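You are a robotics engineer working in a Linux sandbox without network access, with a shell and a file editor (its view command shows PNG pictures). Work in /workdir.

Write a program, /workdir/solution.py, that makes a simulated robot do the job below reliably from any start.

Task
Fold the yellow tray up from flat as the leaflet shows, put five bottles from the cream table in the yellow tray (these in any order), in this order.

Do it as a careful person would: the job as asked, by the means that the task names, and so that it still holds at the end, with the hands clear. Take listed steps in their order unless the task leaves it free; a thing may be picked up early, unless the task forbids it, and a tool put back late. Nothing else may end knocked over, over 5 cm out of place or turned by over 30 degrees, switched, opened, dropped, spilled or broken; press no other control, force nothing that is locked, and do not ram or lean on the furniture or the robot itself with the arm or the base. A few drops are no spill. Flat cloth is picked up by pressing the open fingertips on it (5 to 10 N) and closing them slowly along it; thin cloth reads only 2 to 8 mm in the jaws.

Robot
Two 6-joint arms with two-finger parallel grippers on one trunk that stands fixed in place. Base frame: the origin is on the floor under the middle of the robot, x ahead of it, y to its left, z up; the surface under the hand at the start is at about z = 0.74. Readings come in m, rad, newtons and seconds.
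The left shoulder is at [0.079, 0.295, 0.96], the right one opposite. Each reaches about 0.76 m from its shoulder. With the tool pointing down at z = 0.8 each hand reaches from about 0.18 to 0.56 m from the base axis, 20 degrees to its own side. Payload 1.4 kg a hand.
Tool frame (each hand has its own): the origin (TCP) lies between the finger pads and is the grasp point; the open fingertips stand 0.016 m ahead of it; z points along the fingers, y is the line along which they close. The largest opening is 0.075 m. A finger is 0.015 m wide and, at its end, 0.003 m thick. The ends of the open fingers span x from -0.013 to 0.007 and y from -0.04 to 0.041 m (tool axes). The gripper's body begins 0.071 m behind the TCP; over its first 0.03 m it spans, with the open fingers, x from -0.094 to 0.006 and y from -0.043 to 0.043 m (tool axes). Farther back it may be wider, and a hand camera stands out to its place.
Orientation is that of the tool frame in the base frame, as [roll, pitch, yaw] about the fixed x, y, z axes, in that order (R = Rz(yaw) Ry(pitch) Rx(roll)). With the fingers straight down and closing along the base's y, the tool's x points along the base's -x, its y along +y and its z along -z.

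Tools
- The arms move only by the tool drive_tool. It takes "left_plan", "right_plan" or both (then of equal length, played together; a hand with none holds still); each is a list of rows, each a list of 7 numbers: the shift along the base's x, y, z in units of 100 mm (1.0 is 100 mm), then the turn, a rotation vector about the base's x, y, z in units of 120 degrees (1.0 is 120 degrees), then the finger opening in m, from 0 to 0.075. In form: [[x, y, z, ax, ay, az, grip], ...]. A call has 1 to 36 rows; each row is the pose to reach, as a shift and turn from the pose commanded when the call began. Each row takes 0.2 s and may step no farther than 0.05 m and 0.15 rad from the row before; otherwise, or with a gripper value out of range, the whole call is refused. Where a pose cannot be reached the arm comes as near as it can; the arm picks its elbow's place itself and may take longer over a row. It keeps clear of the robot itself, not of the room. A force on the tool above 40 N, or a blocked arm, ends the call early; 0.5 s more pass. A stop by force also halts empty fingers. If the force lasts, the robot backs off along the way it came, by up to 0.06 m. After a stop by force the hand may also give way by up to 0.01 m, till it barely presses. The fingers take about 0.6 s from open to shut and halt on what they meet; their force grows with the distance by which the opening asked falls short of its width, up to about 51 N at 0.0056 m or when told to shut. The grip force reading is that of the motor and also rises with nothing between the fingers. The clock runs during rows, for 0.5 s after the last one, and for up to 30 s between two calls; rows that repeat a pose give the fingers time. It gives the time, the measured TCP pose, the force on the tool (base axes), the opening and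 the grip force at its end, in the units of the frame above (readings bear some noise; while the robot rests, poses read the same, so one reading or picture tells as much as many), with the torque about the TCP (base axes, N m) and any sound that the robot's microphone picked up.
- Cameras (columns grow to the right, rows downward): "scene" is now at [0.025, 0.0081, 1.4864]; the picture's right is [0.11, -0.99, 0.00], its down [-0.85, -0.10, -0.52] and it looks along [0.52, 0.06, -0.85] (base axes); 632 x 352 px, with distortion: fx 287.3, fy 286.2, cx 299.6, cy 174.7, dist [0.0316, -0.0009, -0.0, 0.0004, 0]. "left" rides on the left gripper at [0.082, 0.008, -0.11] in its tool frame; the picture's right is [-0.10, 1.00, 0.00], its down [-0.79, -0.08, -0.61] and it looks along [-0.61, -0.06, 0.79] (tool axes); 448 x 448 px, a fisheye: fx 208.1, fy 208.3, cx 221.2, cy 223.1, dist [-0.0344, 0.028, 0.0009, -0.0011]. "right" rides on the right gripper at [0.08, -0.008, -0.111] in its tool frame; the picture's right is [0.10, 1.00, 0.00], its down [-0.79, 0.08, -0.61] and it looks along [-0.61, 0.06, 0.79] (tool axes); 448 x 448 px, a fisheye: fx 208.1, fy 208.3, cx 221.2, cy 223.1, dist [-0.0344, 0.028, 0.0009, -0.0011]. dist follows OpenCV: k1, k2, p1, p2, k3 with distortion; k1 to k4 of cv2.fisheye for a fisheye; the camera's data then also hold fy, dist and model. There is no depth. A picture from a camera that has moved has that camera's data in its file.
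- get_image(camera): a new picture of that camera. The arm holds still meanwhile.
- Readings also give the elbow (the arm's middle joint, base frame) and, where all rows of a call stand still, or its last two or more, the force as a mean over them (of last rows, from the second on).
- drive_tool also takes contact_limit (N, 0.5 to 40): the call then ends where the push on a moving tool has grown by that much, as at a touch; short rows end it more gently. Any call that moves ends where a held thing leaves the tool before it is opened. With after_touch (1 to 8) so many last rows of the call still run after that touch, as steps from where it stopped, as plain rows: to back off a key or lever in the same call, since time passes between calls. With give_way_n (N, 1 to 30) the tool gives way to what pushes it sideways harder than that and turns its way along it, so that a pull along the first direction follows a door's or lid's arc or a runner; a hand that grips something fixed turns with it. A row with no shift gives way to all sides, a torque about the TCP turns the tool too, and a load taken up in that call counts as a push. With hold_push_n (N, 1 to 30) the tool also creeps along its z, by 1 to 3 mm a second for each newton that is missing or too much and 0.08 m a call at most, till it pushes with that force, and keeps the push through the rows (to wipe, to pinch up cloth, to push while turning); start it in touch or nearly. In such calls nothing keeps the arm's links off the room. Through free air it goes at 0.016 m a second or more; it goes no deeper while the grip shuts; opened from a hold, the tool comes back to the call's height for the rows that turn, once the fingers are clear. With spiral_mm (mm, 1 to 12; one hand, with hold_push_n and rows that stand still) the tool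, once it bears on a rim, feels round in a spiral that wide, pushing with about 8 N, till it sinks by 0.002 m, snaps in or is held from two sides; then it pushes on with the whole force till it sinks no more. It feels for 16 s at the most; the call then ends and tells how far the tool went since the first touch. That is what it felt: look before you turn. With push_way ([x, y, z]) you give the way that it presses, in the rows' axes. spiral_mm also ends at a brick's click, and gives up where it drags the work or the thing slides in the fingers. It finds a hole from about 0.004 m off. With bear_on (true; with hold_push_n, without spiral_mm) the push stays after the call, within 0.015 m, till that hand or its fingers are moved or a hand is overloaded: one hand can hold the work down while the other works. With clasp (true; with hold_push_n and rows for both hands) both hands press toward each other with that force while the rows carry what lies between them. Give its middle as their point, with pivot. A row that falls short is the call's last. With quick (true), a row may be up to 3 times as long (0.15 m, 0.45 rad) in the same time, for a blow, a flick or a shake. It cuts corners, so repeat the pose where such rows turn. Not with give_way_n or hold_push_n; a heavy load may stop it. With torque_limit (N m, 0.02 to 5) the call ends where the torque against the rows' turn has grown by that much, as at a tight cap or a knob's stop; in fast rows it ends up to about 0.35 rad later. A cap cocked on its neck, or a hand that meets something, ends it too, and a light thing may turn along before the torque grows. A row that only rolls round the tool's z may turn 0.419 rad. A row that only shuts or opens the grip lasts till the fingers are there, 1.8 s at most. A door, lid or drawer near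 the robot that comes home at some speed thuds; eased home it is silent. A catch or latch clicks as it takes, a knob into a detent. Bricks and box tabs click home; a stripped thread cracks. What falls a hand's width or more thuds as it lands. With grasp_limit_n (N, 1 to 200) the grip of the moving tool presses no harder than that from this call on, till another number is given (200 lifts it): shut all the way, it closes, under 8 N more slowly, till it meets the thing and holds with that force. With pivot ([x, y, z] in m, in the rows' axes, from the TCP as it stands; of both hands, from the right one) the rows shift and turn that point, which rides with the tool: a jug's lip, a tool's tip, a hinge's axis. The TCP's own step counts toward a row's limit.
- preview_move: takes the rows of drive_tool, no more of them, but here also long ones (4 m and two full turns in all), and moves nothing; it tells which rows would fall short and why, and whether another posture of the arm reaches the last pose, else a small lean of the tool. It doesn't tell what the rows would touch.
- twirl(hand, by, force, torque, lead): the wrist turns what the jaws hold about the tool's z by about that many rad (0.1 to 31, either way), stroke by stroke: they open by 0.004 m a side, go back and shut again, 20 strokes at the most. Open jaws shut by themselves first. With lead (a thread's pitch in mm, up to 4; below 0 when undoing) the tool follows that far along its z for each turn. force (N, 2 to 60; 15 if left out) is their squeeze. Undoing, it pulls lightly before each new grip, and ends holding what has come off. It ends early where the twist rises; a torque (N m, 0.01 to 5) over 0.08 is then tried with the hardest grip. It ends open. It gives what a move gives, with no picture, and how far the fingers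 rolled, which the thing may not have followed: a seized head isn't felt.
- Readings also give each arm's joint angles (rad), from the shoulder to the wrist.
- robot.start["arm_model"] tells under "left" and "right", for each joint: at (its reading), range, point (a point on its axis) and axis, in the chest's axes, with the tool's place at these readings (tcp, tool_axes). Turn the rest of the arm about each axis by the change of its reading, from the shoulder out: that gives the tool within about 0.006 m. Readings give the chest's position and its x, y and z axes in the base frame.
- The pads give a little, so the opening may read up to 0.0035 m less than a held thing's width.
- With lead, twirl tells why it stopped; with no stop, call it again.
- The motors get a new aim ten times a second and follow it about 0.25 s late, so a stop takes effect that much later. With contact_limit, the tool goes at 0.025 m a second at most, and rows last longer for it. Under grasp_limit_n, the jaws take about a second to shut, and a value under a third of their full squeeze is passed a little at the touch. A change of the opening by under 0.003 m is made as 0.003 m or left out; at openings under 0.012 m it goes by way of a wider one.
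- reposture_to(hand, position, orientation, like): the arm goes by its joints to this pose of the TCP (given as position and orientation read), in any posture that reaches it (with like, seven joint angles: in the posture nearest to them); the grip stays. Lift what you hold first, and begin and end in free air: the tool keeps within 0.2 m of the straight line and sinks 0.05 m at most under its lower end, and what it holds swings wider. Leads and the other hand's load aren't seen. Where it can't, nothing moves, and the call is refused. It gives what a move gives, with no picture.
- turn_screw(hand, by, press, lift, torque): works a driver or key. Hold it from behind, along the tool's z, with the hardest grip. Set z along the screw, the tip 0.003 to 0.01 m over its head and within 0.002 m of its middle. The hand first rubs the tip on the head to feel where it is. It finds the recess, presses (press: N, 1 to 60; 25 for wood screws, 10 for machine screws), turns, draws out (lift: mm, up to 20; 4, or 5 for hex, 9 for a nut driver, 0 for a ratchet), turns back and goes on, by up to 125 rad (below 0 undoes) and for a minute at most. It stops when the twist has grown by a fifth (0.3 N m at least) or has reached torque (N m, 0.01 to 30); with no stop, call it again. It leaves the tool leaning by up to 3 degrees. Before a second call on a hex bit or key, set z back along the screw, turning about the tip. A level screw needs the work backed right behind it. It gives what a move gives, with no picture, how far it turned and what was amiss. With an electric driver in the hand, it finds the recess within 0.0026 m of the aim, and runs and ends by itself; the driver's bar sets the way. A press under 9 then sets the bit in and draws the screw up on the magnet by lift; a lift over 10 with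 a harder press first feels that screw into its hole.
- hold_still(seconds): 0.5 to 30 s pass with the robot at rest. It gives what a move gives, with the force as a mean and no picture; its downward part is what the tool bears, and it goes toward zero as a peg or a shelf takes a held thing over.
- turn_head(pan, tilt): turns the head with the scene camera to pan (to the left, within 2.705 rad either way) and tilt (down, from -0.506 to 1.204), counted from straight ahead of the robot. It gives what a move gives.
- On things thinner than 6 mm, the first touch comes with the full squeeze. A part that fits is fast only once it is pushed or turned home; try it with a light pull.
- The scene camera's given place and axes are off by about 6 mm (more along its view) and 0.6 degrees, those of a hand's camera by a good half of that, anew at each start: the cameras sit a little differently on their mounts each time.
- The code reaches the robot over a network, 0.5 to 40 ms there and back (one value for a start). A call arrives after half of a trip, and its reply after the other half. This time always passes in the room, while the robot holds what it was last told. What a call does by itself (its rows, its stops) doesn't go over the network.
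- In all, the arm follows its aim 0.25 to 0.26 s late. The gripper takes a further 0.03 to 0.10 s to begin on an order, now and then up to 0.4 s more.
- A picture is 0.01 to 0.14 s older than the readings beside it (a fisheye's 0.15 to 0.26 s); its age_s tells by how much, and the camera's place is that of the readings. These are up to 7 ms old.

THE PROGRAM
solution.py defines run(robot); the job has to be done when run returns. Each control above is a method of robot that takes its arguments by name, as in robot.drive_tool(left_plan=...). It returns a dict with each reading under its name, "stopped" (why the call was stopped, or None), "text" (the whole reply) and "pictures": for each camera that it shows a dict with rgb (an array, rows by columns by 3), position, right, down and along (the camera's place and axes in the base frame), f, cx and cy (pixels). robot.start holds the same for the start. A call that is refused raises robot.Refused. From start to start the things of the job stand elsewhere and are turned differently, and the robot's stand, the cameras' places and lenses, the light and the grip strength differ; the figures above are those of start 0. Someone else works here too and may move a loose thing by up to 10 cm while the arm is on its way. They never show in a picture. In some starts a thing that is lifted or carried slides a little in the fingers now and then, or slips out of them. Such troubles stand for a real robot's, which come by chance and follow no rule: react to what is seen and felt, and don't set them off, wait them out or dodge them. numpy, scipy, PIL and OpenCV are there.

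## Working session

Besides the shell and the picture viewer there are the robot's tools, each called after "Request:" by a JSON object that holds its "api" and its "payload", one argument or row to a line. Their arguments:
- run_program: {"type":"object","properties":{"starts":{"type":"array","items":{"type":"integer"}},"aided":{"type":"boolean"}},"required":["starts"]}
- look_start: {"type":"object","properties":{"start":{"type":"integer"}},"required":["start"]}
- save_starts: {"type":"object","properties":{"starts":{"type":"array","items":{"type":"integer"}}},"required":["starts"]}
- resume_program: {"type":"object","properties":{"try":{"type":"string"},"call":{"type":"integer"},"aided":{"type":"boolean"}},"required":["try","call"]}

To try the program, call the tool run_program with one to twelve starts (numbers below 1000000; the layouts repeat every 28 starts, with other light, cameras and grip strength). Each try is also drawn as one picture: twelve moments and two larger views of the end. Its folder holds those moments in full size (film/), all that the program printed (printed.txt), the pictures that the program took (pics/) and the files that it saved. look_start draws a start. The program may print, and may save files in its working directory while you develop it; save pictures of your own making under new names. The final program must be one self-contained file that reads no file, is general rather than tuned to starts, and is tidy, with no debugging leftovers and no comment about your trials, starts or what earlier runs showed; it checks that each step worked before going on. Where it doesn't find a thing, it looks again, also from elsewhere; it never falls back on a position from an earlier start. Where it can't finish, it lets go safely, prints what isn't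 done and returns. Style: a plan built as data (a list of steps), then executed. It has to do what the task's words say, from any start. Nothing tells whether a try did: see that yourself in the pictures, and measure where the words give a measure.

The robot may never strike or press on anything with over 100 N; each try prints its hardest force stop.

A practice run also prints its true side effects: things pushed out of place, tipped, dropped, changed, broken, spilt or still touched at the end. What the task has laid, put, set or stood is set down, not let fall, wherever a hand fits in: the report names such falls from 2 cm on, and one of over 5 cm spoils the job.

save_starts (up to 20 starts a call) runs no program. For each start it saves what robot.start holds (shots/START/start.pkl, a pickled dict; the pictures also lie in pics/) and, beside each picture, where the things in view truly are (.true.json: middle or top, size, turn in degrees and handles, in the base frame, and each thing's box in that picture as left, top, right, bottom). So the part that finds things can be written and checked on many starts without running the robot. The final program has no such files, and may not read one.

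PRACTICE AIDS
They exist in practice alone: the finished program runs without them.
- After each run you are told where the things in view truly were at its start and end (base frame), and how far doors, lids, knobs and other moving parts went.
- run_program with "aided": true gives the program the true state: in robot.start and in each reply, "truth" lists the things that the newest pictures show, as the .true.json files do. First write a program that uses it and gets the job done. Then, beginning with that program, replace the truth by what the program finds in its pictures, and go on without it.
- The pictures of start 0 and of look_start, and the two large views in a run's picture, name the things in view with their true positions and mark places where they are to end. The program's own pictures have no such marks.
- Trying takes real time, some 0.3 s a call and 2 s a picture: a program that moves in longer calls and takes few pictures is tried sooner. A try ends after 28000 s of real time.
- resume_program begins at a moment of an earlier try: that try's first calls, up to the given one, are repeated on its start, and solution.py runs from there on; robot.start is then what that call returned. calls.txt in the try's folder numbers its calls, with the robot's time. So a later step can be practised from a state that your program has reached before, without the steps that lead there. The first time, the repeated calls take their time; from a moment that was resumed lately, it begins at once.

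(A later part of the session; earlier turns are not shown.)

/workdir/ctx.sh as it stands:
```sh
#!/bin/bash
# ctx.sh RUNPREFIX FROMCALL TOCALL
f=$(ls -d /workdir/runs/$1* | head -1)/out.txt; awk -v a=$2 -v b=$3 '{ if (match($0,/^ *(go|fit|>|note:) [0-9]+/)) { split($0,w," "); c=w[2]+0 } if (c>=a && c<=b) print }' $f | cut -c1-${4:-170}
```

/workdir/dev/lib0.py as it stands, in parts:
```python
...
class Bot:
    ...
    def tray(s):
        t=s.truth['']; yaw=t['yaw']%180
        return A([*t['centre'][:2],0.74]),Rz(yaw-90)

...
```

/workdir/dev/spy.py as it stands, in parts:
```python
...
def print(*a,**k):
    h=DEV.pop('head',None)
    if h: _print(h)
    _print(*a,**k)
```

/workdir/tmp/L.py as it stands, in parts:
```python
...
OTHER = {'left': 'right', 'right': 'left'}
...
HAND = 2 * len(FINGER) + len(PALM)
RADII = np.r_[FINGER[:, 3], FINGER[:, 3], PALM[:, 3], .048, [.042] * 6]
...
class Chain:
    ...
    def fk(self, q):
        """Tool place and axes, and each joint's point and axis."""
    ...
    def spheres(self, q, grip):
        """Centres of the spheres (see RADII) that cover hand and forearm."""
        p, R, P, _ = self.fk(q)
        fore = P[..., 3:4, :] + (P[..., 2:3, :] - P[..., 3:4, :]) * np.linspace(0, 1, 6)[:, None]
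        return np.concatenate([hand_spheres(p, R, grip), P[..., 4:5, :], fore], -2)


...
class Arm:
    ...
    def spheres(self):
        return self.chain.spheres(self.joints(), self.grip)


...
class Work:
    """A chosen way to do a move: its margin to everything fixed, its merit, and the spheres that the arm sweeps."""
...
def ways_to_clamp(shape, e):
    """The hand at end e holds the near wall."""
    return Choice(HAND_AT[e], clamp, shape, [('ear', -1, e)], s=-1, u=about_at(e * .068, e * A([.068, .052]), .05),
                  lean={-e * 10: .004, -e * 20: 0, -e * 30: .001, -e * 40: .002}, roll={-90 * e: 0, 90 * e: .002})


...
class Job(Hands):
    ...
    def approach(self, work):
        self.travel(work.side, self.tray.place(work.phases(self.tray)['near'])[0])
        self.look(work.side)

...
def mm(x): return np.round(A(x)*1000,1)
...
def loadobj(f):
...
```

```bash
cd /workdir; for s in 4 6; do echo "=== $s"; grep -n "" runs/081_start$s/out.txt | sed -n '/## 11 /,$p' | cut -d: -f2- | cut -c1-210 | head -34; done
```

```text
=== 4
## 11 roll the right end in and latch it t=836.5
  fit 310 OK [[131, 97], [136, 126], [133, 113]] moved [27.4 14.2] -0.5  | w+=88
  bottles [[0.53, 0.4], [0.34, 0.42], [0.64, -0.19], [0.58, -0.23], [0.34, -0.17]]
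  place (0.47 0.08 3) -> (0.47 0.08 3) margin 8
 > 310 left clamp {'u': 0.068, 'lean': -20, 'roll': -90} m8
  fit 312 OK [[112, 82]] moved [-4.1  6.7] 0.8  | 
   go 313 lag [-1.6 -0.1  0.9] f [  0.5  -0.2 -13.3] w 0.0677 
   go 314 lag [-7.  -1.1  0.8] f [  0.9  -0.  -14. ] w 0.0022 
 > 314 right roll_end {'tilt': 10} m8
  fit 316 OK [[130, 84]] moved [-3.3 -7.6] 0.1  | 
   go 317 lag [32.6 23.4 46. ] f [-0.1 -1.2  2.8] w 0.0101 
   go 318 lag [31.  22.  42.6] f [-0.3 -0.9  3.5] w 0.0101 
   go 319 lag [36.8 23.5 53.6] f [ 1.6  2.1 -2.3] w 0.0178 
   go 320 lag [44.2 29.4 58.3] f [  3.8   5.5 -11. ] w 0.0298 
   go 321 lag [37.8 29.5 19. ] f [  4.9   7.3 -16.9] w 0.0427 
!! TROUBLE 11 call 321 the right hand met too much resistance | w+=90 e++=90 e+-=89 w-=90 e-+=90 e--=87 o+=90 t+=90 i+=90 o-=78 | w+=88 w-=91 e++=90 e-+=90 o+=89 t+=94 i+=85 e+-=88 e--=87 o-=36 t-=1 i-=1
  fit 327 OK [[131, 120], [136, 127], [132, 122]] moved [6.6 6.1] -0.9 e+-=90 e--=32 o-=32 t-=6 i-=2 | 87 1 88 1 35
  bottles [[0.53, 0.41], [0.65, -0.19], [0.58, -0.23], [0.34, -0.17], [0.34, 0.43]]
## 7 turn in the near right ear t=883.8
  place (0.47 0.09 3) -> (0.47 0.09 3) margin 8
 > 327 left clamp {'u': 0.068, 'lean': -20, 'roll': -90} m8
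  fit 329 OK [[105, 80]] moved [-4.8  1.9] 0.2  | 
   go 330 lag [-6.8  2.6 -2.4] f [  0.2   0.  -11.2] w 0.0684 
   go 331 lag [-14.1   1.1  -1.9] f [  1.1   0.2 -12.5] w 0.0022 
 > 331 right fold_ear {'lean': 25, 'roll': 90} m8
  fit 333 OK [[137, 108]] moved [-6.7 -3.1] -0.6  | 
   go 334 lag [31.  28.8 49.3] f [  4.9   3.6 -15.9] w 0.0749 
   go 335 lag [31.  27.6 45.1] f [  5.9   3.7 -18.2] w 0.0749 
  fit 337 OK [[151, 131], [60, 59]] moved [-0.5  0.6] -0.1 e--=83 | 88
CHECKPOINT 7_337 call 337
## 11 roll the right end in and latch it t=911.4
 > 337 right roll_end {'tilt': 10} m8
  fit 339 OK [[128, 104]] moved [-0.6 -0.4] 0.2  | 
   go 340 lag [32.6 24.  47. ] f [-0.7 -1.8  4.6] w 0.0101 
=== 6
## 11 roll the right end in and latch it t=659.2
  fit 253 OK [[131, 104], [127, 122], [134, 113]] moved [ 5.7 -5.1] -1.0  | 
  bottles [[0.36, 0.35], [0.44, 0.39], [0.36, -0.21], [0.48, -0.17], [0.63, 0.37]]
  place (0.51 0.10 -7) -> (0.52 0.11 -18) margin 8
 > 253 left clamp {'u': 0.068, 'lean': -20, 'roll': -90} m8
  fit 255 OK [[95, 82]] moved [-3.1  6.6] 1.7  | 
   go 256 lag [-3.1  0.2 -1.8] f [  0.2   0.  -12.2] w 0.0676 
   go 257 lag [-11.3   1.2  -2.7] f [  0.6  -0.  -12.1] w 0.0021 w-=92
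  fit 260 OK [[99, 89], [82, 72]] moved [ 4.6 -2.7] 0.2  | w-=90
 > 260 right roll_end {'tilt': 20} m8
  fit 262 OK [[86, 69]] moved [0.4 4.9] 0.9  | 
   go 263 lag [-0.3 -0.  -2.1] f [-0.3 -0.5  0.8] w 0.0096 
   go 264 lag [-1.6 -2.6 -3.1] f [-0.3 -0.3  1.1] w 0.0096 
   go 265 lag [-1.5 -0.8 -1. ] f [-0.3 -0.6  1.6] w 0.0177 o-=52
   go 266 lag [-1.3 -2.4  0.6] f [-0.2 -0.2  1.6] w 0.0304 o-=62
   go 267 lag [-0.6 -1.5  0.7] f [0.1 0.4 0.9] w 0.0421 e--=89 o-=74 t-=4 i-=3
   go 268 lag [-0.3 -1.4  1.4] f [0.2 0.9 0.5] w 0.0546 o-=88
   go 269 lag [ 0.3 -2.3  0.5] f [-0.1  0.9  1.2] w 0.0231 e+-=90 o-=90 t-=6 i-=5
   go 270 lag [ 0.2 -5.9  1.5] f [0.1 2.3 0.1] w 0.0299 t-=9 i-=7
   go 271 lag [ 0.1 -4.9  1.7] f [0.  2.9 0.1] w 0.0361 t-=17 i-=12
   go 272 lag [ 0.6 -2.3  2.1] f [ 0.3  3.9 -1.2] w 0.0424 t-=30
   go 273 lag [1.  4.2 3. ] f [ 0.5  4.  -2.6] w 0.0481 t-=47
   go 274 lag [ 1.6 11.5  2.5] f [ 0.5  3.1 -3.5] w 0.052 t-=61 i-=10
   go 275 lag [ 1.3 11.1  0. ] f [-0.3  0.7 -0.5] w 0.0549 t-=71
   go 276 lag [1.4 8.6 7.3] f [ 0.1  0.4 -2.6] w 0.0577 
   go 277 lag [ 1.8  6.9 -0. ] f [-0.3 -0.5 -2.4] w 0.058 t-=88
   go 278 lag [ 1.5  4.3 -1.8] f [-0.9 -1.4 -1.2] w 0.058 o-=88 t-=99 i-=12
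   go 279 lag [1.3 4.  1.1] f [-1.  -1.7 -1.9] w 0.0551 i-=17
   go 280 lag [-0.8  0.2 -1.4] f [-1.6 -2.3  0. ] w 0.0484 i-=31
   go 281 lag [-0.7  1.6  1.8] f [-1.4 -2.2 -1.2] w 0.0385 i-=38
   go 282 lag [-1.6 -3.8  4.5] f [-1.  -1.4 -2.3] w 0.026 i-=51
   go 283 lag [ 0.  -0.6  8.2] f [ 0.8  0.9 -3.7] w 0.0338 o-=90 i-=43
   go 284 lag [ 3.   1.5 10.3] f [ 1.   1.1 -4.9] w 0.0086 t-=69 i-=111
   go 285 lag [ 3.1  1.6 10.6] f [ 1.   1.1 -5.1] w 0.0086 
```

```bash
cd /workdir; grep -n "" runs/081_start1/out.txt | cut -d: -f2- | sed -n '/## 4 /,$p' | cut -c1-190 | head -120
```

```text
## 4 turn in the far left ear t=370.0
  place (0.41 0.13 6) -> (0.41 0.13 6) margin 8
 > 131 left fold_ear {'lean': 15, 'roll': 90} m8
  fit 133 OK [[56, 49]] moved [-1.2  0.4] -0.4  | 
   go 134 lag [-4.   0.  -0.1] f [0.4 0.1 0.2] w 0.0727 w+=80 e++=138
   go 135 lag [-2.8 -0.2 -0.9] f [0.2 0.3 0.5] w 0.075 e++=88
  fit 137 OK [[107, 93], [83, 80]] moved [2.3 0.6] 0.3 e++=88 | 88
CHECKPOINT 4 call 137
## 5 turn in the near left ear t=381.7
 > 137 left fold_ear {'lean': 15, 'roll': 90} m8
  fit 139 OK [[65, 64]] moved [0.1 1.3] -0.4  | 
   go 140 lag [ 0.9 -0.3  1.5] f [ 0.2 -0.2 -0.3] w 0.075 e-+=138
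   go 141 lag [-1.6 -0.6  1.5] f [0.2 0.1 0.2] w 0.075 e-+=87
  fit 143 OK [[91, 84], [42, 39]] moved [ 0.2 -3. ] 0.3 e-+=87 | 87
CHECKPOINT 5 call 143
## 6 turn in the far right ear t=394.4
  fit 149 OK [[168, 159], [176, 154], [117, 109]] moved [10.3  1.6] 0.6 w-=49 | 51
  bottles [[0.34, -0.14], [0.47, 0.5], [0.45, -0.14], [0.32, 0.47], [0.39, 0.49]]
  place (0.42 0.13 6) -> (0.42 0.13 6) margin 5
 > 149 right carry {'goal': [0.19, -0.322, 0.0, 0.025], 'azimuth': -37, 'tilt': 30, 'heading': 0.0} m6 [ 0.447 -0.139] 
   go 152 lag [-1.2 -0.1 -1.7] f [-0.5  0.1  0.8] w 0.069 w-=51
   go 153 lag [-1.  -0.1 -2.7] f [-0.7  0.1  1.2] w 0.0372 
   go 154 lag [-3.7  0.1 -6.7] f [ 1.7  0.1 -2.1] w 0.0372 
   go 155 lag [ 2.2 -0.8  1.1] f [-0.2  0.  -2.1] w 0.0372 
   go 156 lag [ 0.  -1.   0.8] f [ 0.3  0.1 -0.4] w 0.052 
 > 156 left clamp {'u': 0.068, 'lean': -20, 'roll': -90} m5
  fit 158 OK [[147, 134]] moved [-1.   2.4] -0.1  | 
   go 159 lag [-7.3  2.7 -1. ] f [  0.6  -0.1 -12.6] w 0.068 w-=48
   go 160 lag [-10.9   2.3  -1. ] f [  0.8   0.  -12.2] w 0.0027 w-=91
 > 160 right fold_ear {'lean': 25, 'roll': -90} m4
  fit 162 OK [[72, 71]] moved [-9.8 -3.2] 0.5  | 
   go 163 lag [-2.2 -3.1 -2.4] f [0.2 0.3 0.7] w 0.0745 e+-=136
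   go 164 lag [-2.  -0.4 -2.7] f [ 0.1 -0.1  0.1] w 0.075 e+-=87
  fit 166 OK [[106, 98], [101, 98]] moved [1.9 0.2] 0.1 e+-=76 | 87
!! TROUBLE 6 call 166 the ear sprang back | w+=80 e++=88 e+-=76 w-=90 e-+=87 | w+=81 w-=91 e++=88 e-+=87 o+=1 e+-=87
  fit 172 OK [[156, 150], [157, 149], [114, 100]] moved [12.8  2.9] -3.0 w+=79 e++=86 e+-=85 w-=50 e-+=29 | 79 87 87 88 53
  bottles [[0.47, 0.5], [0.66, -0.17], [0.32, 0.47], [0.34, -0.14], [0.39, 0.49]]
## 5 turn in the near left ear t=473.3
  place (0.42 0.13 4) -> (0.42 0.13 4) margin 8
 > 172 right clamp {'u': -0.068, 'lean': 20, 'roll': 90} m8
  fit 174 OK [[134, 116]] moved [-1.8  0.6] -0.4  | w+=79 w-=53
   go 175 lag [-0.2 -1.4 -0.1] f [  0.2   0.3 -12.9] w 0.068 
   go 176 lag [-9.  -1.1 -0.1] f [  1.    0.1 -13.2] w 0.002 w-=92
 > 176 left fold_ear {'lean': 15, 'roll': 90} m8
  fit 178 OK [[61, 61]] moved [-3.   0.2] -0.6  | 
   go 179 lag [-0.  -0.4  1.8] f [ 0.1 -0.1 -0.1] w 0.0747 e-+=140
   go 180 lag [-1.4  0.3 -0.2] f [ 0.3 -0.3 -0.7] w 0.075 e-+=91
  fit 182 OK [[91, 80], [56, 52]] moved [ 0.1 -1.7] 1.0 e-+=92 | 91
CHECKPOINT 5_182 call 182
## 7 turn in the near right ear t=502.3
  fit 188 OK [[158, 150], [152, 143], [120, 113]] moved [10.7  1.6] 1.0 w-=51 | 53
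  bottles [[0.32, 0.47], [0.47, 0.5], [0.34, -0.14], [0.66, -0.17], [0.39, 0.49]]
  place (0.43 0.13 5) -> (0.43 0.13 5) margin 8
 > 188 left clamp {'u': 0.068, 'lean': -20, 'roll': -90} m7
  fit 190 OK [[147, 137]] moved [-1.9  1.9] 0.1  | w-=53
   go 191 lag [-6.7  2.  -1.2] f [  0.3  -0.  -11.4] w 0.068 w-=51
   note: 192 ['stopped in row 10 (left hand): the force on the tool passed its limit at 40 N (the readings are from after the stop); the commanded pose is now the measured one']
!! TROUBLE 7 call 192 the left arm was stopped: stopped in row 10 (left hand): the force on the tool passed its limit at 40 N (the readings are from after the stop); the commanded pose is no
  fit 198 OK [[157, 150], [153, 145], [123, 109]] moved [-1.7 -1.5] 1.0 w+=78 e++=86 e+-=84 w-=51 e-+=31 | 79 91 87 88 53
  bottles [[0.32, 0.47], [0.47, 0.5], [0.66, -0.17], [0.34, -0.14], [0.39, 0.49]]
## 5 turn in the near left ear t=535.8
  place (0.43 0.13 6) -> (0.43 0.13 6) margin 8
 > 198 right clamp {'u': -0.068, 'lean': 20, 'roll': 90} m8
  fit 200 OK [[134, 113]] moved [-1.9 -1.1] -0.3  | w-=53
   go 201 lag [ 2.2 -0.8 -0.3] f [  0.5   0.5 -15. ] w 0.0675 
   go 202 lag [-8.8 -0.8 -0.8] f [  1.1   0.6 -16.3] w 0.0022 w-=92
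 > 202 left fold_ear {'lean': 15, 'roll': 90} m8
  fit 204 OK [[60, 60]] moved [-2.3  1. ] -0.3  | 
   go 205 lag [ 1.4  3.  -0.6] f [-0.4 -0.4  0.9] w 0.075 e-+=136
   go 206 lag [-1.9  0.4 -0.1] f [ 0.3 -0.2 -0.5] w 0.075 e-+=125
  fit 208 OK [[75, 68], [60, 56]] moved [ 0.2 -1. ] 1.0 e-+=-2 | 125
!! TROUBLE 5 call 208 the ear sprang back | w+=78 e++=86 e+-=84 w-=90 e-+=-2 | w+=79 w-=92 e++=87 e-+=125 e+-=86
  fit 214 OK [[149, 107], [168, 104], [159, 147]] moved [13.6  1. ] 1.7 w+=78 e++=86 e+-=86 w-=74 e-+=3 | 79 94 86 87 54
  bottles [[0.47, 0.5], [0.34, -0.14], [0.66, -0.17], [0.39, 0.49], [0.32, 0.47]]
## 5 turn in the near left ear t=578.8
  place (0.43 0.13 8) -> (0.43 0.13 8) margin 8
 > 214 right clamp {'u': -0.068, 'lean': 20, 'roll': 90} m8
  fit 216 OK [[131, 72]] moved [-0.8 -0.7] -0.5  | w-=54 e-+=94
   go 217 lag [ 3.5 -0.9 -0.2] f [  0.8   0.8 -16.3] w 0.068 
   go 218 lag [-7.9 -0.9 -0.7] f [  1.1   0.7 -16.9] w 0.0022 w-=92
 > 218 left fold_ear {'lean': 15, 'roll': 90} m8
  fit 220 OK [[101, 92]] moved [ 1.5 -0.6] 0.1  | 
   go 221 lag [ 1.2  3.9 -1.5] f [-0.9  0.1  3. ] w 0.075 e-+=134
   go 222 lag [-0.3  1.4 -0.8] f [-0.1 -0.1  0.4] w 0.075 e-+=129
  fit 224 OK [[76, 69], [62, 58]] moved [-2.  -0.7] 0.7 e-+=-1 | 129
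!! TROUBLE 5 call 224 the ear sprang back | w+=78 e++=86 e+-=86 w-=90 e-+=-1 | w+=79 w-=92 e++=87 e-+=129 e+-=86
  fit 230 OK [[150, 107], [166, 123], [158, 150]] moved [16.   4.5] 1.7 w+=78 e++=85 e+-=87 w-=73 e-+=3 | 79 95 86 87 54
  bottles [[0.47, 0.5], [0.32, 0.47], [0.66, -0.17], [0.34, -0.14], [0.39, 0.49]]
## 5 turn in the near left ear t=622.3
  place (0.45 0.13 10) -> (0.45 0.13 10) margin 8
 > 230 right clamp {'u': -0.068, 'lean': 20, 'roll': 90} m8
  fit 232 OK [[131, 78]] moved [-12.   -9.4] -0.5  | w-=54 e-+=95
   go 233 lag [-4.6 -5.7 -8.8] f [  0.1   0.1 -12.4] w 0.0683 w-=50
   go 234 lag [-14.6  -6.   -9.1] f [  0.9   0.3 -13.9] w 0.0035 w-=91
 > 234 left fold_ear {'lean': 15, 'roll': 90} m8
  fit 236 OK [[94, 81]] moved [-4.3  3.3] -0.7  | 
   go 237 lag [-0.2  1.6 -0.7] f [-0.  -0.3 -0. ] w 0.075 e-+=136
   go 238 lag [-0.3 -0.7  1.1] f [-0.2  0.4  0.9] w 0.075 e-+=96
  fit 240 OK [[91, 77], [66, 63]] moved [-2.4 -0.9] 0.4 e-+=96 | 96
CHECKPOINT 5_240 call 240
## 7 turn in the near right ear t=651.8
  fit 246 OK [[160, 151], [147, 140], [125, 117]] moved [18.6  5.3] 2.6 w-=52 | 54
  bottles [[0.32, 0.47], [0.66, -0.17], [0.47, 0.5], [0.34, -0.14], [0.39, 0.49]]
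  place (0.45 0.13 12) -> (0.45 0.13 12) margin 8
 > 246 left clamp {'u': 0.052, 'lean': -20, 'roll': -90} m8
  fit 248 OK [[152, 144]] moved [-3.7  0.8] -0.2  | w-=54
   go 249 lag [-5.3  3.6 -0.5] f [  0.6  -0.4 -13.2] w 0.0675 
   go 250 lag [-10.    2.8  -0.9] f [  0.9  -0.3 -13.7] w 0.0025 w-=91
 > 250 right fold_ear {'lean': 25, 'roll': 90} m0
  fit 252 OK [[91, 84]] moved [-3.9 -2.7] 0.1  | 
   go 253 lag [ 5.5 -2.8  1.3] f [ 1.5  1.6 -6.4] w 0.0745 e--=128
   go 254 lag [3.4 2.1 0.8] f [ 2.   1.1 -7.1] w 0.075 e--=87
  fit 256 OK [[106, 93], [67, 66]] moved [-1.5  1.6] 1.0 e--=84 | 87
CHECKPOINT 7 call 256
## 8 lift the right flap t=691.6
 > 256 right raise_flap {'tilt': 10} m8
  fit 258 OK [[121, 106]] moved [-1.4 -0.6] -0.6  | 
   go 259 lag [5.8 1.1 1.7] f [-0.1  0.6 -3. ] w 0.075 
   go 261 lag [8.9 2.2 2.1] f [-0.6  3.  -1. ] w 0.075 w-=78 o-=10 t-=6 i-=5
   go 263 lag [ 3.2  1.1 -0.3] f [-0.1  0.3 -1.6] w 0.075 w-=89 o-=40 t-=1 i-=1
```

```bash
cd /workdir; grep -E "note:|TROUBLE|^##|^ >" runs/081_start4/out.txt | cut -c1-330 | sed -n '1,60p' | grep -v "left \(flick\|stroke\)"; ./ctx.sh 081_start4 283 312
```

```text
## 0 survey the table t=None
## 1 crease the near wall t=93.5
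 > 36 right pin {'v': -0.04, 'u': -0.05, 'tilt': 10, 'lean': 10} m8
## 2 crease the far wall t=197.8
 > 72 left carry {'goal': [-0.113, 0.286, 0.0, 0.025], 'azimuth': 28, 'tilt': 15, 'heading': 0.0} m8 [0.348 0.412] 
 > 79 left carry {'goal': [0.035, -0.26, 0.0, 0.068], 'azimuth': 99, 'tilt': 30, 'heading': 0.0} m6 [0.447 0.444] 
 > 86 right clamp {'u': -0.068, 'lean': 20, 'roll': 90} m8
   note: 87 ['right hand out of reach, approached as far as the arm can: row 10 (row 10: the arm would meet the other arm; short by 0.018 m and 0.07 rad)']
!! TROUBLE 2 call 87 the right arm was stopped: out of reach | w-=41 e-+=38 | w-=42 e-+=38
## 2 crease the far wall t=272.7
 > 93 right clamp {'u': -0.068, 'lean': 20, 'roll': 90} m8
## 3 stand the far wall up t=412.1
 > 135 left overfold {'lean': -10, 'top': 140} m8
## 4 turn in the far left ear t=453.2
 > 144 left fold_ear {'lean': 5, 'roll': 90} m8
## 5 turn in the near left ear t=464.7
 > 150 left fold_ear {'lean': 25, 'roll': -90} m4
## 6 turn in the far right ear t=483.1
 > 163 right carry {'goal': [-0.037, -0.314, 0.0, 0.025], 'azimuth': 4, 'tilt': 15, 'heading': 0.0} m8 [ 0.348 -0.109] 
 > 170 right carry {'goal': [0.209, -0.346, 0.0, 0.025], 'azimuth': 50, 'tilt': 42, 'heading': 0.0} m7 [ 0.42  -0.129] 
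 > 177 right carry {'goal': [0.264, -0.299, 0.0, 0.025], 'azimuth': 23, 'tilt': 30, 'heading': 0.0} m0 [ 0.599 -0.134] 
 > 184 left clamp {'u': 0.068, 'lean': -20, 'roll': -90} m5
 > 192 right fold_ear {'lean': 15, 'roll': -90} m2
!! TROUBLE 6 call 198 the ear sprang back | w+=79 e++=89 e+-=-2 w-=90 e-+=87 | w+=79 w-=88 e++=87 e-+=87 e+-=-1
## 5 turn in the near left ear t=630.1
 > 204 right clamp {'u': -0.068, 'lean': 20, 'roll': 90} m8
 > 208 left fold_ear {'lean': 15, 'roll': 90} m8
## 6 turn in the far right ear t=658.1
 > 220 left clamp {'u': 0.052, 'lean': -20, 'roll': -90} m8
 > 227 right fold_ear {'lean': 15, 'roll': -90} m4
## 7 turn in the near right ear t=703.6
 > 233 right fold_ear {'lean': 25, 'roll': 90} m0
## 8 lift the right flap t=721.7
 > 240 right raise_flap {'tilt': 10} m8
## 9 lift the left flap t=741.5
 > 255 right clamp {'u': -0.052, 'lean': 20, 'roll': 90} m5
 > 259 left raise_flap {'tilt': 10} m8
## 10 roll the left end in and latch it t=787.2
 > 268 left roll_end {'tilt': 10} m8
   note: 290 ['stopped in row 2 (left hand): the held thing left the tool; the commanded pose is now the measured one']
   note: 292 ['stopped in row 1 (left hand): the held thing left the tool; the commanded pose is now the measured one']
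   note: 301 ['heard: click, click']
## 11 roll the right end in and latch it t=836.5
 > 310 left clamp {'u': 0.068, 'lean': -20, 'roll': -90} m8
 > 314 right roll_end {'tilt': 10} m8
!! TROUBLE 11 call 321 the right hand met too much resistance | w+=90 e++=90 e+-=89 w-=90 e-+=90 e--=87 o+=90 t+=90 i+=90 o-=78 | w+=88 w-=91 e++=90 e-+=90 o+=89 t+=94 i+=85 e+-=88 e--=87 o-=36 t-=1 i-=1
## 7 turn in the near right ear t=883.8
 > 327 left clamp {'u': 0.068, 'lean': -20, 'roll': -90} m8
 > 331 right fold_ear {'lean': 25, 'roll': 90} m8
## 11 roll the right end in and latch it t=911.4
 > 337 right roll_end {'tilt': 10} m8
!! TROUBLE 11 call 344 the right hand met too much resistance | w+=90 e++=90 e+-=90 w-=90 e-+=90 e--=83 o+=90 t+=90 i+=90 o-=75 t-=6 i-=2 | w+=88 w-=92 e++=90 e-+=90 o+=89 t+=94 i+=86 e+-=88 e--=88 o-=35 t-=1 i-=1
## 7 turn in the near right ear t=934.7
   go 283 lag [ 0.5 -3.1  2.6] f [ 1.5 -2.  -2. ] w 0.0545 e++=99 t+=58
   go 284 lag [ 1.3 -3.3  3.8] f [ 1.7 -1.8 -3.2] w 0.0571 t+=63 i+=16
   go 285 lag [ 6.1 -7.   2.6] f [ 1.3 -0.9 -3.4] w 0.0574 t+=75
   go 286 lag [ 6.7 -5.3  0.9] f [ 0.4  0.1 -1.9] w 0.0574 t+=83
   go 287 lag [ 6.2 -5.6  3.5] f [-0.3  1.  -1.2] w 0.0545 w+=86 e++=94 e-+=92 t+=91
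   go 288 lag [ 5.9 -3.6  4.1] f [-0.8  1.4 -1.1] w 0.049 e++=90 o+=87 t+=94 i+=23
   go 289 lag [ 5.2 -1.9  4.7] f [-1.2  1.4 -1.9] w 0.0379 e-+=90 t+=98 i+=30
   note: 290 ['stopped in row 2 (left hand): the held thing left the tool; the commanded pose is now the measured one']
   note: 292 ['stopped in row 1 (left hand): the held thing left the tool; the commanded pose is now the measured one']
   go 294 lag [ 0.1  2.2 -0.3] f [-1.2  0.9 -1.9] w 0.0233 o+=90 i+=56
   go 295 lag [-2.  -0.4  1.4] f [ 0.4  0.1 -0.8] w 0.0343 i+=47
   go 296 lag [-0.6 -1.4  1.6] f [ 0.4  0.3 -1.6] w 0.0086 t+=76 i+=105
   go 297 lag [-0.3 -1.8  1.2] f [ 0.3  0.3 -0.9] w 0.0086 t+=79 i+=102
   go 298 lag [-0.3 -1.8  1.2] f [ 0.3  0.3 -0.9] w 0.0086 
   go 299 lag [-0.5 -1.4  0.7] f [ 0.2  0.3 -0.4] w 0.0086 
   go 300 lag [-0.3 -1.   0.8] f [ 0.2  0.3 -0.5] w 0.0086 
   note: 301 ['heard: click, click']
   go 301 lag [-0.2 -1.   0.1] f [0.  0.4 0.3] w 0.0086 t+=81 i+=100
   go 302 lag [-0.4 -3.7 -0. ] f [ 0.3  0.5 -1.2] w 0.0 
   go 303 lag [-1.2 -6.  -3.1] f [ -0.    0.9 -18.9] w 0.0 t+=95 i+=86
   go 304 lag [-3.6 -3.8 -1.5] f [0.4 0.8 0.9] w 0.03 
CHECKPOINT 10 call 304
## 11 roll the right end in and latch it t=836.5
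  fit 310 OK [[131, 97], [136, 126], [133, 113]] moved [27.4 14.2] -0.5  | w+=88
  bottles [[0.53, 0.4], [0.34, 0.42], [0.64, -0.19], [0.58, -0.23], [0.34, -0.17]]
  place (0.47 0.08 3) -> (0.47 0.08 3) margin 8
 > 310 left clamp {'u': 0.068, 'lean': -20, 'roll': -90} m8
  fit 312 OK [[112, 82]] moved [-4.1  6.7] 0.8  | 
```

```bash
cd /workdir; ls runs/081_start4 | head -50 | tr '\n' ' '; sed -n '300,322p' runs/081_start4/calls.txt | cut -c1-200
```

```text
calls.txt ck_0.pkl ck_1.pkl ck_10.pkl ck_2.pkl ck_3.pkl ck_4.pkl ck_5.pkl ck_5_214.pkl ck_6.pkl ck_7.pkl ck_7_337.pkl ck_7_360.pkl ck_7_383.pkl ck_8.pkl ck_9.pkl film film.png out.txt pics printed.txt solution.py x_050.pkl x_058.pkl x_066.pkl x_093.pkl x_111.pkl x_119.pkl x_127.pkl x_135.pkl x_144.pkl x_150.pkl x_157.pkl x_163.pkl x_198.pkl x_204.pkl x_214.pkl x_220.pkl x_233.pkl x_240.pkl x_249.pkl x_255.pkl x_268.pkl x_327.pkl x_337.pkl x_350.pkl x_360.pkl x_373.pkl x_383.pkl 300 826.3 s drive_tool
301 827.6 s drive_tool
302 832.1 s drive_tool
303 834.4 s drive_tool
304 836.5 s drive_tool
305 839.5 s drive_tool
306 843.4 s drive_tool
307 848.2 s drive_tool
308 848.2 s get_image
309 848.3 s get_image
310 848.4 s get_image
311 854.6 s drive_tool
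312 854.6 s get_image
313 857.6 s drive_tool
314 861.6 s drive_tool
315 866.3 s drive_tool
316 866.3 s get_image
317 868.0 s drive_tool
318 868.9 s drive_tool
319 870.0 s drive_tool
320 871.1 s drive_tool
321 872.3 s drive_tool
322 874.6 s drive_tool
```

```bash
cd /workdir; ./ctx.sh 081_start4 184 262 150 | grep -v "bottles\|CHECK"; python3 - <<'E'
exec(open('dev/u.py').read())
for ck in ['9','10','7_337']:
    j,d=loadobj(f'runs/081_start4/ck_{ck}.pkl'); a=j.arms['right']
    print(ck,'order',a.order,'\n  read',a.read,'\n  goal',a.goal,'off',a.offset,a.in_step)
print(a.chain.range)
E
```

```text
   go 184 lag [-0.2 -2.8 -0.1] f [-1.1  0.1  2.1] w 0.0521 
 > 184 left clamp {'u': 0.068, 'lean': -20, 'roll': -90} m5
  fit 186 OK [[172, 137]] moved [-2.3  2.3] -0.3  | 
   go 187 lag [-9.7 -0.5 -1.8] f [  0.5   0.2 -11.4] w 0.0677 
   go 188 lag [-13.4  -1.6  -1.5] f [  0.7   0.5 -11.5] w 0.0026 w-=91
  fit 192 OK [[96, 92], [118, 113]] moved [ 5.9 -0.3] 0.1  | w-=88
 > 192 right fold_ear {'lean': 15, 'roll': -90} m2
  fit 194 OK [[55, 53]] moved [1.8 0.7] 0.1  | 
   go 195 lag [-1.3 -1.9 -1.5] f [-0.  -0.1  0.6] w 0.0744 
   go 196 lag [-1.4 -1.6 -3. ] f [ 0.2  0.4 -0.4] w 0.0749 
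  fit 198 OK [[109, 97], [88, 85]] moved [-1.8 -0.1] -0.1 e+-=-2 | -1
!! TROUBLE 6 call 198 the ear sprang back | w+=79 e++=89 e+-=-2 w-=90 e-+=87 | w+=79 w-=88 e++=87 e-+=87 e+-=-1
  fit 204 OK [[169, 161], [161, 154], [132, 111]] moved [15.8  1.8] -1.0 w+=78 e++=88 e+-=-1 w-=49 e-+=33 | 51 -1 79 87 87
## 5 turn in the near left ear t=630.1
  place (0.45 0.08 5) -> (0.45 0.08 5) margin 8
 > 204 right clamp {'u': -0.068, 'lean': 20, 'roll': 90} m8
  fit 206 OK [[129, 104]] moved [-2.7  0.4] -0.5  | w-=51
   go 207 lag [ 1.7 -2.6 -0.3] f [ -0.5   0.2 -11.2] w 0.0679 
   go 208 lag [-9.6 -2.6 -0.8] f [  0.8   0.2 -13.1] w 0.0022 w-=91
 > 208 left fold_ear {'lean': 15, 'roll': 90} m8
  fit 210 OK [[73, 68]] moved [-1.1 -1.1] 0.4  | 
   go 211 lag [ 0.6  1.3 -1.4] f [-0.9  0.7  2.5] w 0.0746 e-+=138
   go 212 lag [-1.7  0.2 -0.5] f [-0.2  0.5  1.3] w 0.0749 e-+=92
  fit 214 OK [[93, 81], [54, 52]] moved [-1.8  0.2] 0.5 e-+=93 | 92
## 6 turn in the far right ear t=658.1
  fit 220 OK [[165, 158], [153, 141], [122, 114]] moved [12.9  0.1] 2.3 w-=51 | 53
  place (0.45 0.07 8) -> (0.43 0.07 6) margin 8
 > 220 left clamp {'u': 0.052, 'lean': -20, 'roll': -90} m8
  fit 222 OK [[169, 133]] moved [-3.2  1. ] -0.3  | w-=53
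   go 223 lag [-5.7  2.3 -1.6] f [  0.6  -0.2 -12.7] w 0.0679 
   go 224 lag [-9.8  0.9 -1.5] f [  0.9   0.1 -12.9] w 0.0022 w-=91
  fit 227 OK [[92, 88], [117, 110]] moved [ 5.9 -2.6] -0.7  | w-=88
 > 227 right fold_ear {'lean': 15, 'roll': -90} m4
  fit 229 OK [[61, 61]] moved [-0.7  0. ] -0.2  | 
   go 230 lag [-3.2 -5.  -2.6] f [-0.  -0.1  1.9] w 0.0749 e+-=140
   go 231 lag [-3.8 -1.6 -4.1] f [ 0.4  0.2 -0. ] w 0.0749 e+-=89
  fit 233 OK [[112, 98], [85, 82]] moved [-2.2  0.1] 0.0 e+-=89 | 89
## 7 turn in the near right ear t=703.6
 > 233 right fold_ear {'lean': 25, 'roll': 90} m0
  fit 236 OK [[102, 93]] moved [1.6 0.2] -0.4  | 
   go 237 lag [ 1.2 -3.4 -0.6] f [ 0.   0.7 -0.6] w 0.0749 e--=129
   go 238 lag [-1.2 -2.8 -2.3] f [-0.2  0.2  0.7] w 0.0749 e--=87
  fit 240 OK [[118, 96], [50, 50]] moved [-1.6 -1.3] 0.6 e--=87 | 87
## 8 lift the right flap t=721.7
 > 240 right raise_flap {'tilt': 10} m8
  fit 242 OK [[134, 102]] moved [-0.7  0.3] 0.1  | 
   go 243 lag [-0.  -0.4 -0.7] f [-0.1 -0.  -0.1] w 0.0749 
   go 245 lag [2.6 1.3 1.5] f [-0.3  2.5  0.7] w 0.0749 w-=77 o-=9 t-=6 i-=5
   go 247 lag [-1.5 -0.7 -1.4] f [ 0.2  0.2 -0.3] w 0.0749 w-=89 o-=38 t-=1 i-=1
  fit 249 OK [[135, 109], [78, 74]] moved [-2.6 -0.1] -0.2 o-=40 | 38
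## 9 lift the left flap t=741.5
  fit 255 OK [[154, 151], [153, 142], [129, 117]] moved [11.5  0.7] -1.0 w-=52 | 53
  place (0.44 0.07 4) -> (0.44 0.07 4) margin 6
 > 255 right clamp {'u': -0.052, 'lean': 20, 'roll': 90} m5
  fit 257 OK [[147, 129]] moved [-0.2  2.1] -0.3  | w-=53
   go 258 lag [ 3.1  0.1 -0.2] f [ -0.6  -0.1 -11. ] w 0.0682 
   go 259 lag [-8.9 -2.  -0.8] f [  0.7   0.  -12.3] w 0.0022 w-=91 o-=37
 > 259 left raise_flap {'tilt': 10} m8
  fit 261 OK [[118, 102]] moved [-2.5  0.5] 0.6  | 
   go 262 lag [-1.7 -0.1 -1.2] f [-0.   0.2  0.3] w 0.0744 
9 order [ 0.7607  0.8877  1.6287  0.4998  1.2608 -0.8338] 
  read [ 0.763  0.805  1.59   0.478  1.255 -0.833] 
  goal [ 0.764   0.8051  1.5972  0.5099  1.3054 -0.8437] off [-0.005  -0.001   0.0154  0.0334  0.0509 -0.0246] True
10 order [ 0.7607  0.8877  1.6287  0.4998  1.2608 -0.8338] 
  read [ 0.761  0.798  1.588  0.473  1.26  -0.834] 
  goal [ 0.764   0.8051  1.5972  0.5099  1.3054 -0.8437] off [-0.005  -0.001   0.0154  0.0334  0.0509 -0.0246] True
7_337 order [ 0.5876  0.557   1.6049  0.6823  1.1359 -0.9784] 
  read [ 0.599  0.552  1.508  0.649  1.121 -0.948] 
  goal [ 0.5909  0.5733  1.6312  0.7024  1.1995 -0.9883] off [-0.005  -0.001   0.0154  0.0334  0.0509 -0.0246] True
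[[-2.5831  3.0194]
 [-1.5359  2.0595]
 [ 0.0349  3.0543]
 [-1.5359  1.5359]
 [ 0.0349  3.1067]
 [-2.0595  2.0595]]
```

```bash
cd /workdir
cat src/c_cam.py | sed -n 1,98p; ls runs/081_*/x_*.pkl | wc -l; for s in 0 1 14 2 25 3 4 5 6 7 8 9; do echo -n "$s: "; grep "note:" runs/081_start$s/out.txt | grep -v "heard: click" | sed -E 's/.*note: ([0-9]+) .{2}(.{0,200})/\1 \2/' | sed -E 's/approached as far as the arm can: //; s/; the commanded pose.*//; s/\(the readings.*//' | cut -c1-150 | tr '\n' '|'; echo; done
```

```text
# ---------------------------------------------------------------- cameras

class Camera:
    """A picture with its lens and its place in the base frame."""

    def __init__(self, picture):
        self.rgb = picture['rgb']
        self.p = A(picture['position'], float)
        self.R = square(A([picture['right'], picture['down'], picture['along']]).T)
        self.f = A([picture['f'], picture.get('fy', picture['f'])])
        self.centre = A([picture['cx'], picture['cy']])
        self.dist = A(picture.get('dist', [0] * 5), float)
        self.fisheye = picture.get('model') == 'fisheye'
        self.doubt = A([.006] * 3 + [.01] * 3)          # of its place (m) and axes (rad)
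        self.read_colours()

    def read_colours(self):
        """Maps of each pixel's colour, and of whether it shows card or the robot."""
        smooth = cv2.GaussianBlur(self.rgb.astype(np.float32), (0, 0), .6)
        red, green, blue = np.moveaxis(smooth, -1, 0)
        self.light = (red + green) / 2
        self.yellow = self.light - blue
        self.card = ramp(self.yellow / (self.light + 8), .38, .53) * (green > .58 * red) * (red > .9 * green)
        self.hues = [3 * (red - green) / (red + green + 30), 2 * self.yellow / (self.light + blue + 30), .6 * np.log(self.light + 10)]
        dark = ((smooth.max(2) < 95) & (np.ptp(smooth, axis=2) < 16)).astype(np.uint8)
        self.hidden = grown(cv2.morphologyEx(dark, cv2.MORPH_OPEN, np.ones((7, 7), np.uint8)), 2)
        self.arms = np.zeros_like(dark)

    def hide(self, centres, radii):
        """Mark what lies behind these spheres."""
        distances = np.linalg.norm(centres - self.p, axis=1)
        ahead = (centres - self.p) @ self.R[:, 2] > .15 * distances
        for pixel, radius in zip(self.project(centres[ahead]), (self.f[0] * radii / distances)[ahead]):
            cv2.circle(self.arms, tuple(int(c) for c in pixel), int(radius + 2), 1, -1)
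        self.hidden |= self.arms

    def project(self, points, p=None, R=None):
        """Pixels of points, seen from the camera's place or from another."""
        v = (A(points, float) - (self.p if p is None else p)) @ (self.R if R is None else R)
        d = self.dist
        if self.fisheye:
            r = np.hypot(v[..., 0], v[..., 1]) + 1e-12
            angle = np.minimum(np.arctan2(r, v[..., 2]), 1.7)
            xy = v[..., :2] * (angle * np.polyval([*d[3::-1], 1], angle ** 2) / r)[..., None]
        else:
            x, y = np.moveaxis(np.clip(v[..., :2] / np.maximum(v[..., 2:], 1e-3), -3, 3), -1, 0)
            r = x * x + y * y
            k = 1 + r * (d[0] + r * (d[1] + r * d[4]))
            xy = np.stack([x * k + 2 * d[2] * x * y + d[3] * (r + 2 * x * x),
                           y * k + 2 * d[3] * x * y + d[2] * (r + 2 * y * y)], -1)
        return xy * self.f + self.centre

    def rays(self, pixels):
        xy = (A(pixels, float) - self.centre) / self.f
        if self.fisheye:
            r = angle = np.hypot(xy[..., 0], xy[..., 1]) + 1e-12
            for _ in range(12):
                angle = r / np.polyval([*self.dist[3::-1], 1], angle ** 2)
            v = np.concatenate([xy * (np.sin(angle) / r)[..., None], np.cos(angle)[..., None]], -1)
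        else:
            xy = cv2.undistortPoints(xy.reshape(-1, 1, 2), np.eye(3), self.dist).reshape(xy.shape)
            v = unit(np.concatenate([xy, np.ones_like(xy[..., :1])], -1))
        return v @ self.R.T

    def at_height(self, pixels, z):
        rays = self.rays(pixels)
        return self.p + rays * ((z - self.p[2]) / rays[..., 2])[..., None]


def ramp(value, low, high):
    return np.clip((value - low) / (high - low), 0, 1)


def grown(mask, cells):
    return cv2.dilate(mask.astype(np.uint8), cv2.getStructuringElement(cv2.MORPH_ELLIPSE, (2 * cells + 1,) * 2))


def sample(image, pixels, outside=0., order=1):
    return map_coordinates(image, [pixels[..., 1], pixels[..., 0]], order=order, cval=outside)


def fingertip_pixel(camera, guess):
    """The upper end of the dark finger near a pixel, or None."""
    x0, y0 = np.round(guess).astype(int) - 16
    zoom = 6
    patch = camera.rgb[y0:y0 + 40, x0:x0 + 33].max(2).astype(np.float32)
    patch = cv2.resize(patch, None, fx=zoom, fy=zoom, interpolation=cv2.INTER_CUBIC)
    dark, light = np.percentile(patch, [4, 70])
    count, labels, stats, _ = cv2.connectedComponentsWithStats((patch < dark + .45 * (light - dark)).astype(np.uint8))
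    if count < 2:
        return None
    ys, xs = np.nonzero(labels == 1 + np.argmax(stats[1:, 4]))
    end = ys < ys.min() + 2 * zoom
    if ys.min() == 0 or np.ptp(xs[end]) > 8 * zoom:
        return None
    return A([x0, y0]) + (A([xs[end].mean(), ys.min()]) + .5) / zoom - .5

289
0: 161 stopped in row 9 (left hand): the force on the tool passed its limit at 40 N |
1: 192 stopped in row 10 (left hand): the force on the tool passed its limit at 40 N |389 right hand out of reach, row 2 (row 2: the arm can't take that pose from this posture; short by 0.011 m and 0.017 rad)"]|425 stopped in row 15 (left hand): the force on the tool passed its limit at 40 N |
14: 
2: 
25: 132 stopped in row 12 (left hand): the held thing left the tool|153 right hand out of reach, row 9 (row 9: the arm can't take that pose from this posture; short by 0.015 m and 0.0 rad)"]|179 right hand out of reach, row 12 (row 12: the arm would meet the other arm; short by 0.006 m and 0.035 rad)']|
3: 90 right hand out of reach, row 23 (row 23: the arm would meet the other arm; short by 0.006 m and 0.017 rad)']|96 right hand out of reach, row 24 (row 24: the arm would meet the other arm; short by 0.017 m and 0.035 rad)']|102 right hand out of reach, row 24 (row 24: the arm would meet the other arm; short by 0.015 m and 0.017 rad)']|108 right hand out of reach, row 24 (row 24: the arm would meet the other arm; short by 0.01 m and 0.017 rad)']|
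4: 87 right hand out of reach, row 10 (row 10: the arm would meet the other arm; short by 0.018 m and 0.07 rad)']|290 stopped in row 2 (left hand): the held thing left the tool|292 stopped in row 1 (left hand): the held thing left the tool|
5: 
6: 329 stopped in row 2 (right hand): the arm was blocked|333 left hand out of reach, row 16 (row 16: joint 4 at its end (1 is at the shoulder); short by 0.023 m and 0.122 rad)']|352 stopped in row 3 (right hand): the arm was blocked|356 left hand out of reach, row 19 (row 19: joint 4 at its end (1 is at the shoulder); short by 0.009 m and 0.035 rad)']|
7: 
8: 
9: 
```

```bash
cd /workdir; ./ctx.sh 081_start3 60 97 170 | grep -v "   go "; echo; ./ctx.sh 081_start4 79 94 170| grep -v "   go "; echo; ./ctx.sh 081_start5 96 112 220| grep -v "   go "; sed -n 86,92p runs/081_start3/calls.txt
```

```text
  fit 60 OK [[162, 128]] moved [-1.  -1.6] 0.2  | 
  fit 62 OK [[159, 124]] moved [0.9 1. ] -0.2  | 
  fit 64 OK [[157, 122]] moved [-0.5  0.7] -0.1  | 
  landed [-0.4  1.2  0.8]
  fit 67 OK [[153, 132], [82, 78]] moved [ 0.4 -0.9] 0.3 w-=-1 e-+=15 | 0 15
 > 67 left stroke {'top': 65, 'tilt': 50} m8
  fit 69 OK [[165, 113]] moved [ 1.3 -0.5] 0.1  | 
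  fit 75 OK [[158, 141], [88, 83]] moved [-1.6  0.1] 0.1 w-=33 e-+=37 | 34 36
 > 75 left stroke {'top': 90, 'tilt': 45} m8
  fit 77 OK [[143, 125]] moved [ 1.6 -0.5] -0.4  | 
  fit 83 OK [[119, 104], [84, 80]] moved [-1.3  0.2] 0.6 w-=47 e-+=35 | 48 39
  fit 89 OK [[156, 152], [171, 165], [170, 162]] moved [ 0.1 -1.3] -0.1  | 
  bottles [[0.45, 0.49], [0.37, -0.15], [0.36, 0.49], [0.53, 0.49], [0.43, -0.1]]
CHECKPOINT 1 call 89
## 2 crease the far wall t=240.4
  place (0.42 0.18 -25) -> (0.42 0.16 18) margin 8
 > 89 right clamp {'u': -0.068, 'lean': 20, 'roll': 90} m8
   note: 90 ['right hand out of reach, approached as far as the arm can: row 23 (row 23: the arm would meet the other arm; short by 0.006 m and 0.017 rad)']
!! TROUBLE 2 call 90 the right arm was stopped: out of reach | w-=47 e-+=35 | w-=48 e-+=38
  fit 95 OK [[156, 152], [171, 165], [170, 162]] moved [ 0.9 -0.3] 0.0 w-=46 e-+=37 | 48 38
  bottles [[0.45, 0.49], [0.36, 0.49], [0.53, 0.49], [0.37, -0.15], [0.43, -0.1]]
## 2 crease the far wall t=255.9
  place (0.42 0.18 -25) -> (0.42 0.16 18) margin 8
 > 95 right clamp {'u': -0.068, 'lean': 20, 'roll': 90} m8
   note: 96 ['right hand out of reach, approached as far as the arm can: row 24 (row 24: the arm would meet the other arm; short by 0.017 m and 0.035 rad)']
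!! TROUBLE 2 call 96 the right arm was stopped: out of reach | w-=46 e-+=37 | w-=48 e-+=38

 > 79 left carry {'goal': [0.035, -0.26, 0.0, 0.068], 'azimuth': 99, 'tilt': 30, 'heading': 0.0} m6 [0.447 0.444] 
  place (0.42 0.14 -7) -> (0.39 0.14 -6) margin 8
 > 86 right clamp {'u': -0.068, 'lean': 20, 'roll': 90} m8
   note: 87 ['right hand out of reach, approached as far as the arm can: row 10 (row 10: the arm would meet the other arm; short by 0.018 m and 0.07 rad)']
!! TROUBLE 2 call 87 the right arm was stopped: out of reach | w-=41 e-+=38 | w-=42 e-+=38
  fit 93 OK [[163, 157], [179, 172], [170, 153]] moved [ 0.6 -0.6] 0.1 w-=40 e-+=38 | 42 38
  bottles [[0.54, 0.41], [0.6, -0.13], [0.42, -0.13], [0.34, 0.43], [0.35, -0.11]]
## 2 crease the far wall t=272.7
  place (0.42 0.13 -7) -> (0.43 0.18 18) margin 5
  place (0.42 0.13 -7) -> (0.39 0.14 -6) margin 8
 > 93 right clamp {'u': -0.068, 'lean': 20, 'roll': 90} m8

  fit 96 OK [[168, 159], [169, 168], [164, 150]] moved [1.6 2.3] 0.2  | 
  bottles [[0.41, -0.11], [0.39, 0.41], [0.46, 0.42], [0.63, -0.17], [0.62, 0.42]]
CHECKPOINT 1 call 96
## 2 crease the far wall t=240.4
  place (0.39 0.14 3) -> (0.41 0.19 18) margin 5
 > 96 left carry {'goal': [-0.029, 0.3, 0.0, 0.025], 'azimuth': 15, 'tilt': 15, 'heading': 0.0} m8 [0.388 0.41 ] 
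 > 103 left carry {'goal': [0.058, -0.306, 0.0, 0.068], 'azimuth': 13, 'tilt': 42, 'heading': -45} m3 [0.465 0.422] 
 > 110 right clamp {'u': -0.068, 'lean': 20, 'roll': 90} m4
!! TROUBLE 2 call 110 no free way for the right hand | w-=40 e--=38 | w-=40 e--=37
86 240.4 s drive_tool
87 240.4 s get_image
88 240.5 s get_image
89 240.6 s get_image
90 249.5 s drive_tool
91 250.3 s reposture_to
92 255.9 s drive_tool
```

```bash
cd /workdir; cat > dev/t21.py <<'E'
exec(open('/workdir/dev/u.py').read())
j,d=loadobj('runs/081_start3/ck_1.pkl')
def drive(side,path,grips,*a,**k):
    arm=j.arms[side]; o=j.arms[OTHER[side]]; b=o.chain.spheres(o.read,o.grip)
    print('other',o.chain.fk(o.read)[0],o.read,len(path))
    for i,q in enumerate(path):
        s=arm.chain.spheres(q-arm.offset,grips[i]); D=np.linalg.norm(s[:,None]-b,axis=2)-RADII[:,None]-RADII; k=np.unravel_index(D.argmin(),D.shape)
        if i>len(path)-12: print(i+1,arm.chain.fk(q)[0],q,'gap',mm(D.min()),k,s[k[0]],b[k[1]])
    raise SystemExit
j.rig.drive=drive
print(HAND,len(RADII))
hold=ways_to_clamp(j.tray.angles,-1); i=[k for k,s in enumerate(hold.settings) if s['u']==-.068 and s['lean']==20 and s['roll']==90][0]
w=Work(hold,i,0,0,None); j.approach(w)
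E
python3 dev/t21.py
```

```text
54 61
other [0.2768 0.2658 1.0241] [ 0.176 -0.386  1.965  1.164  1.646  0.185] 27
17 [0.3746 0.0256 0.9334] [0.8047 0.5358 1.3292 0.9047 1.5773 0.0026] gap 100.8 (np.int64(54), np.int64(37)) [0.3711 0.0581 1.1221] [0.331  0.2158 1.1036]
18 [0.3688 0.0495 0.9186] [ 0.8484  0.603   1.2821  0.8887  1.5716 -0.0104] gap 74.3 (np.int64(54), np.int64(37)) [0.3641 0.0826 1.1071] [0.331  0.2158 1.1036]
19 [0.3618 0.0708 0.9043] [ 0.8882  0.6641  1.2393  0.8742  1.5665 -0.0222] gap 51.7 (np.int64(54), np.int64(37)) [0.356  0.1044 1.0927] [0.331  0.2158 1.1036]
20 [0.3542 0.0893 0.891 ] [ 0.9235  0.7183  1.2012  0.8613  1.5619 -0.0327] gap 34.1 (np.int64(54), np.int64(37)) [0.3473 0.1232 1.0792] [0.331  0.2158 1.1036]
21 [0.3466 0.1049 0.879 ] [ 0.9542  0.7654  1.1682  0.8501  1.5579 -0.0419] gap 22.4 (np.int64(54), np.int64(37)) [0.3388 0.139  1.067 ] [0.331  0.2158 1.1036]
22 [0.3394 0.1178 0.8684] [ 0.9803  0.8055  1.1401  0.8405  1.5545 -0.0497] gap 13.8 (np.int64(54), np.int64(36)) [0.3308 0.1521 1.0563] [0.3081 0.2152 1.0937]
23 [0.3328 0.1283 0.8593] [ 1.0021  0.8391  1.1165  0.8326  1.5517 -0.0562] gap 8.8 (np.int64(54), np.int64(33)) [0.3236 0.1627 1.0471] [0.3039 0.221  1.0702]
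24 [0.3271 0.1367 0.8516] [ 1.0203  0.867   1.097   0.8259  1.5494 -0.0616] gap 3.1 (np.int64(54), np.int64(33)) [0.3173 0.1713 1.0393] [0.3039 0.221  1.0702]
25 [0.322  0.1437 0.8451] [ 1.0354  0.8903  1.0806  0.8204  1.5474 -0.0661] gap -3.6 (np.int64(54), np.int64(30)) [0.3118 0.1783 1.0327] [0.298  0.2243 1.0481]
26 [0.3174 0.1495 0.8394] [ 1.0485  0.9104  1.0665  0.8156  1.5457 -0.07  ] gap -7.8 (np.int64(54), np.int64(30)) [0.3068 0.1842 1.027 ] [0.298  0.2243 1.0481]
27 [0.3131 0.1548 0.8341] [ 1.0605  0.9288  1.0536  0.8112  1.5442 -0.0736] gap -12.7 (np.int64(54), np.int64(27)) [0.3022 0.1895 1.0216] [0.2934 0.2262 1.0309]
```

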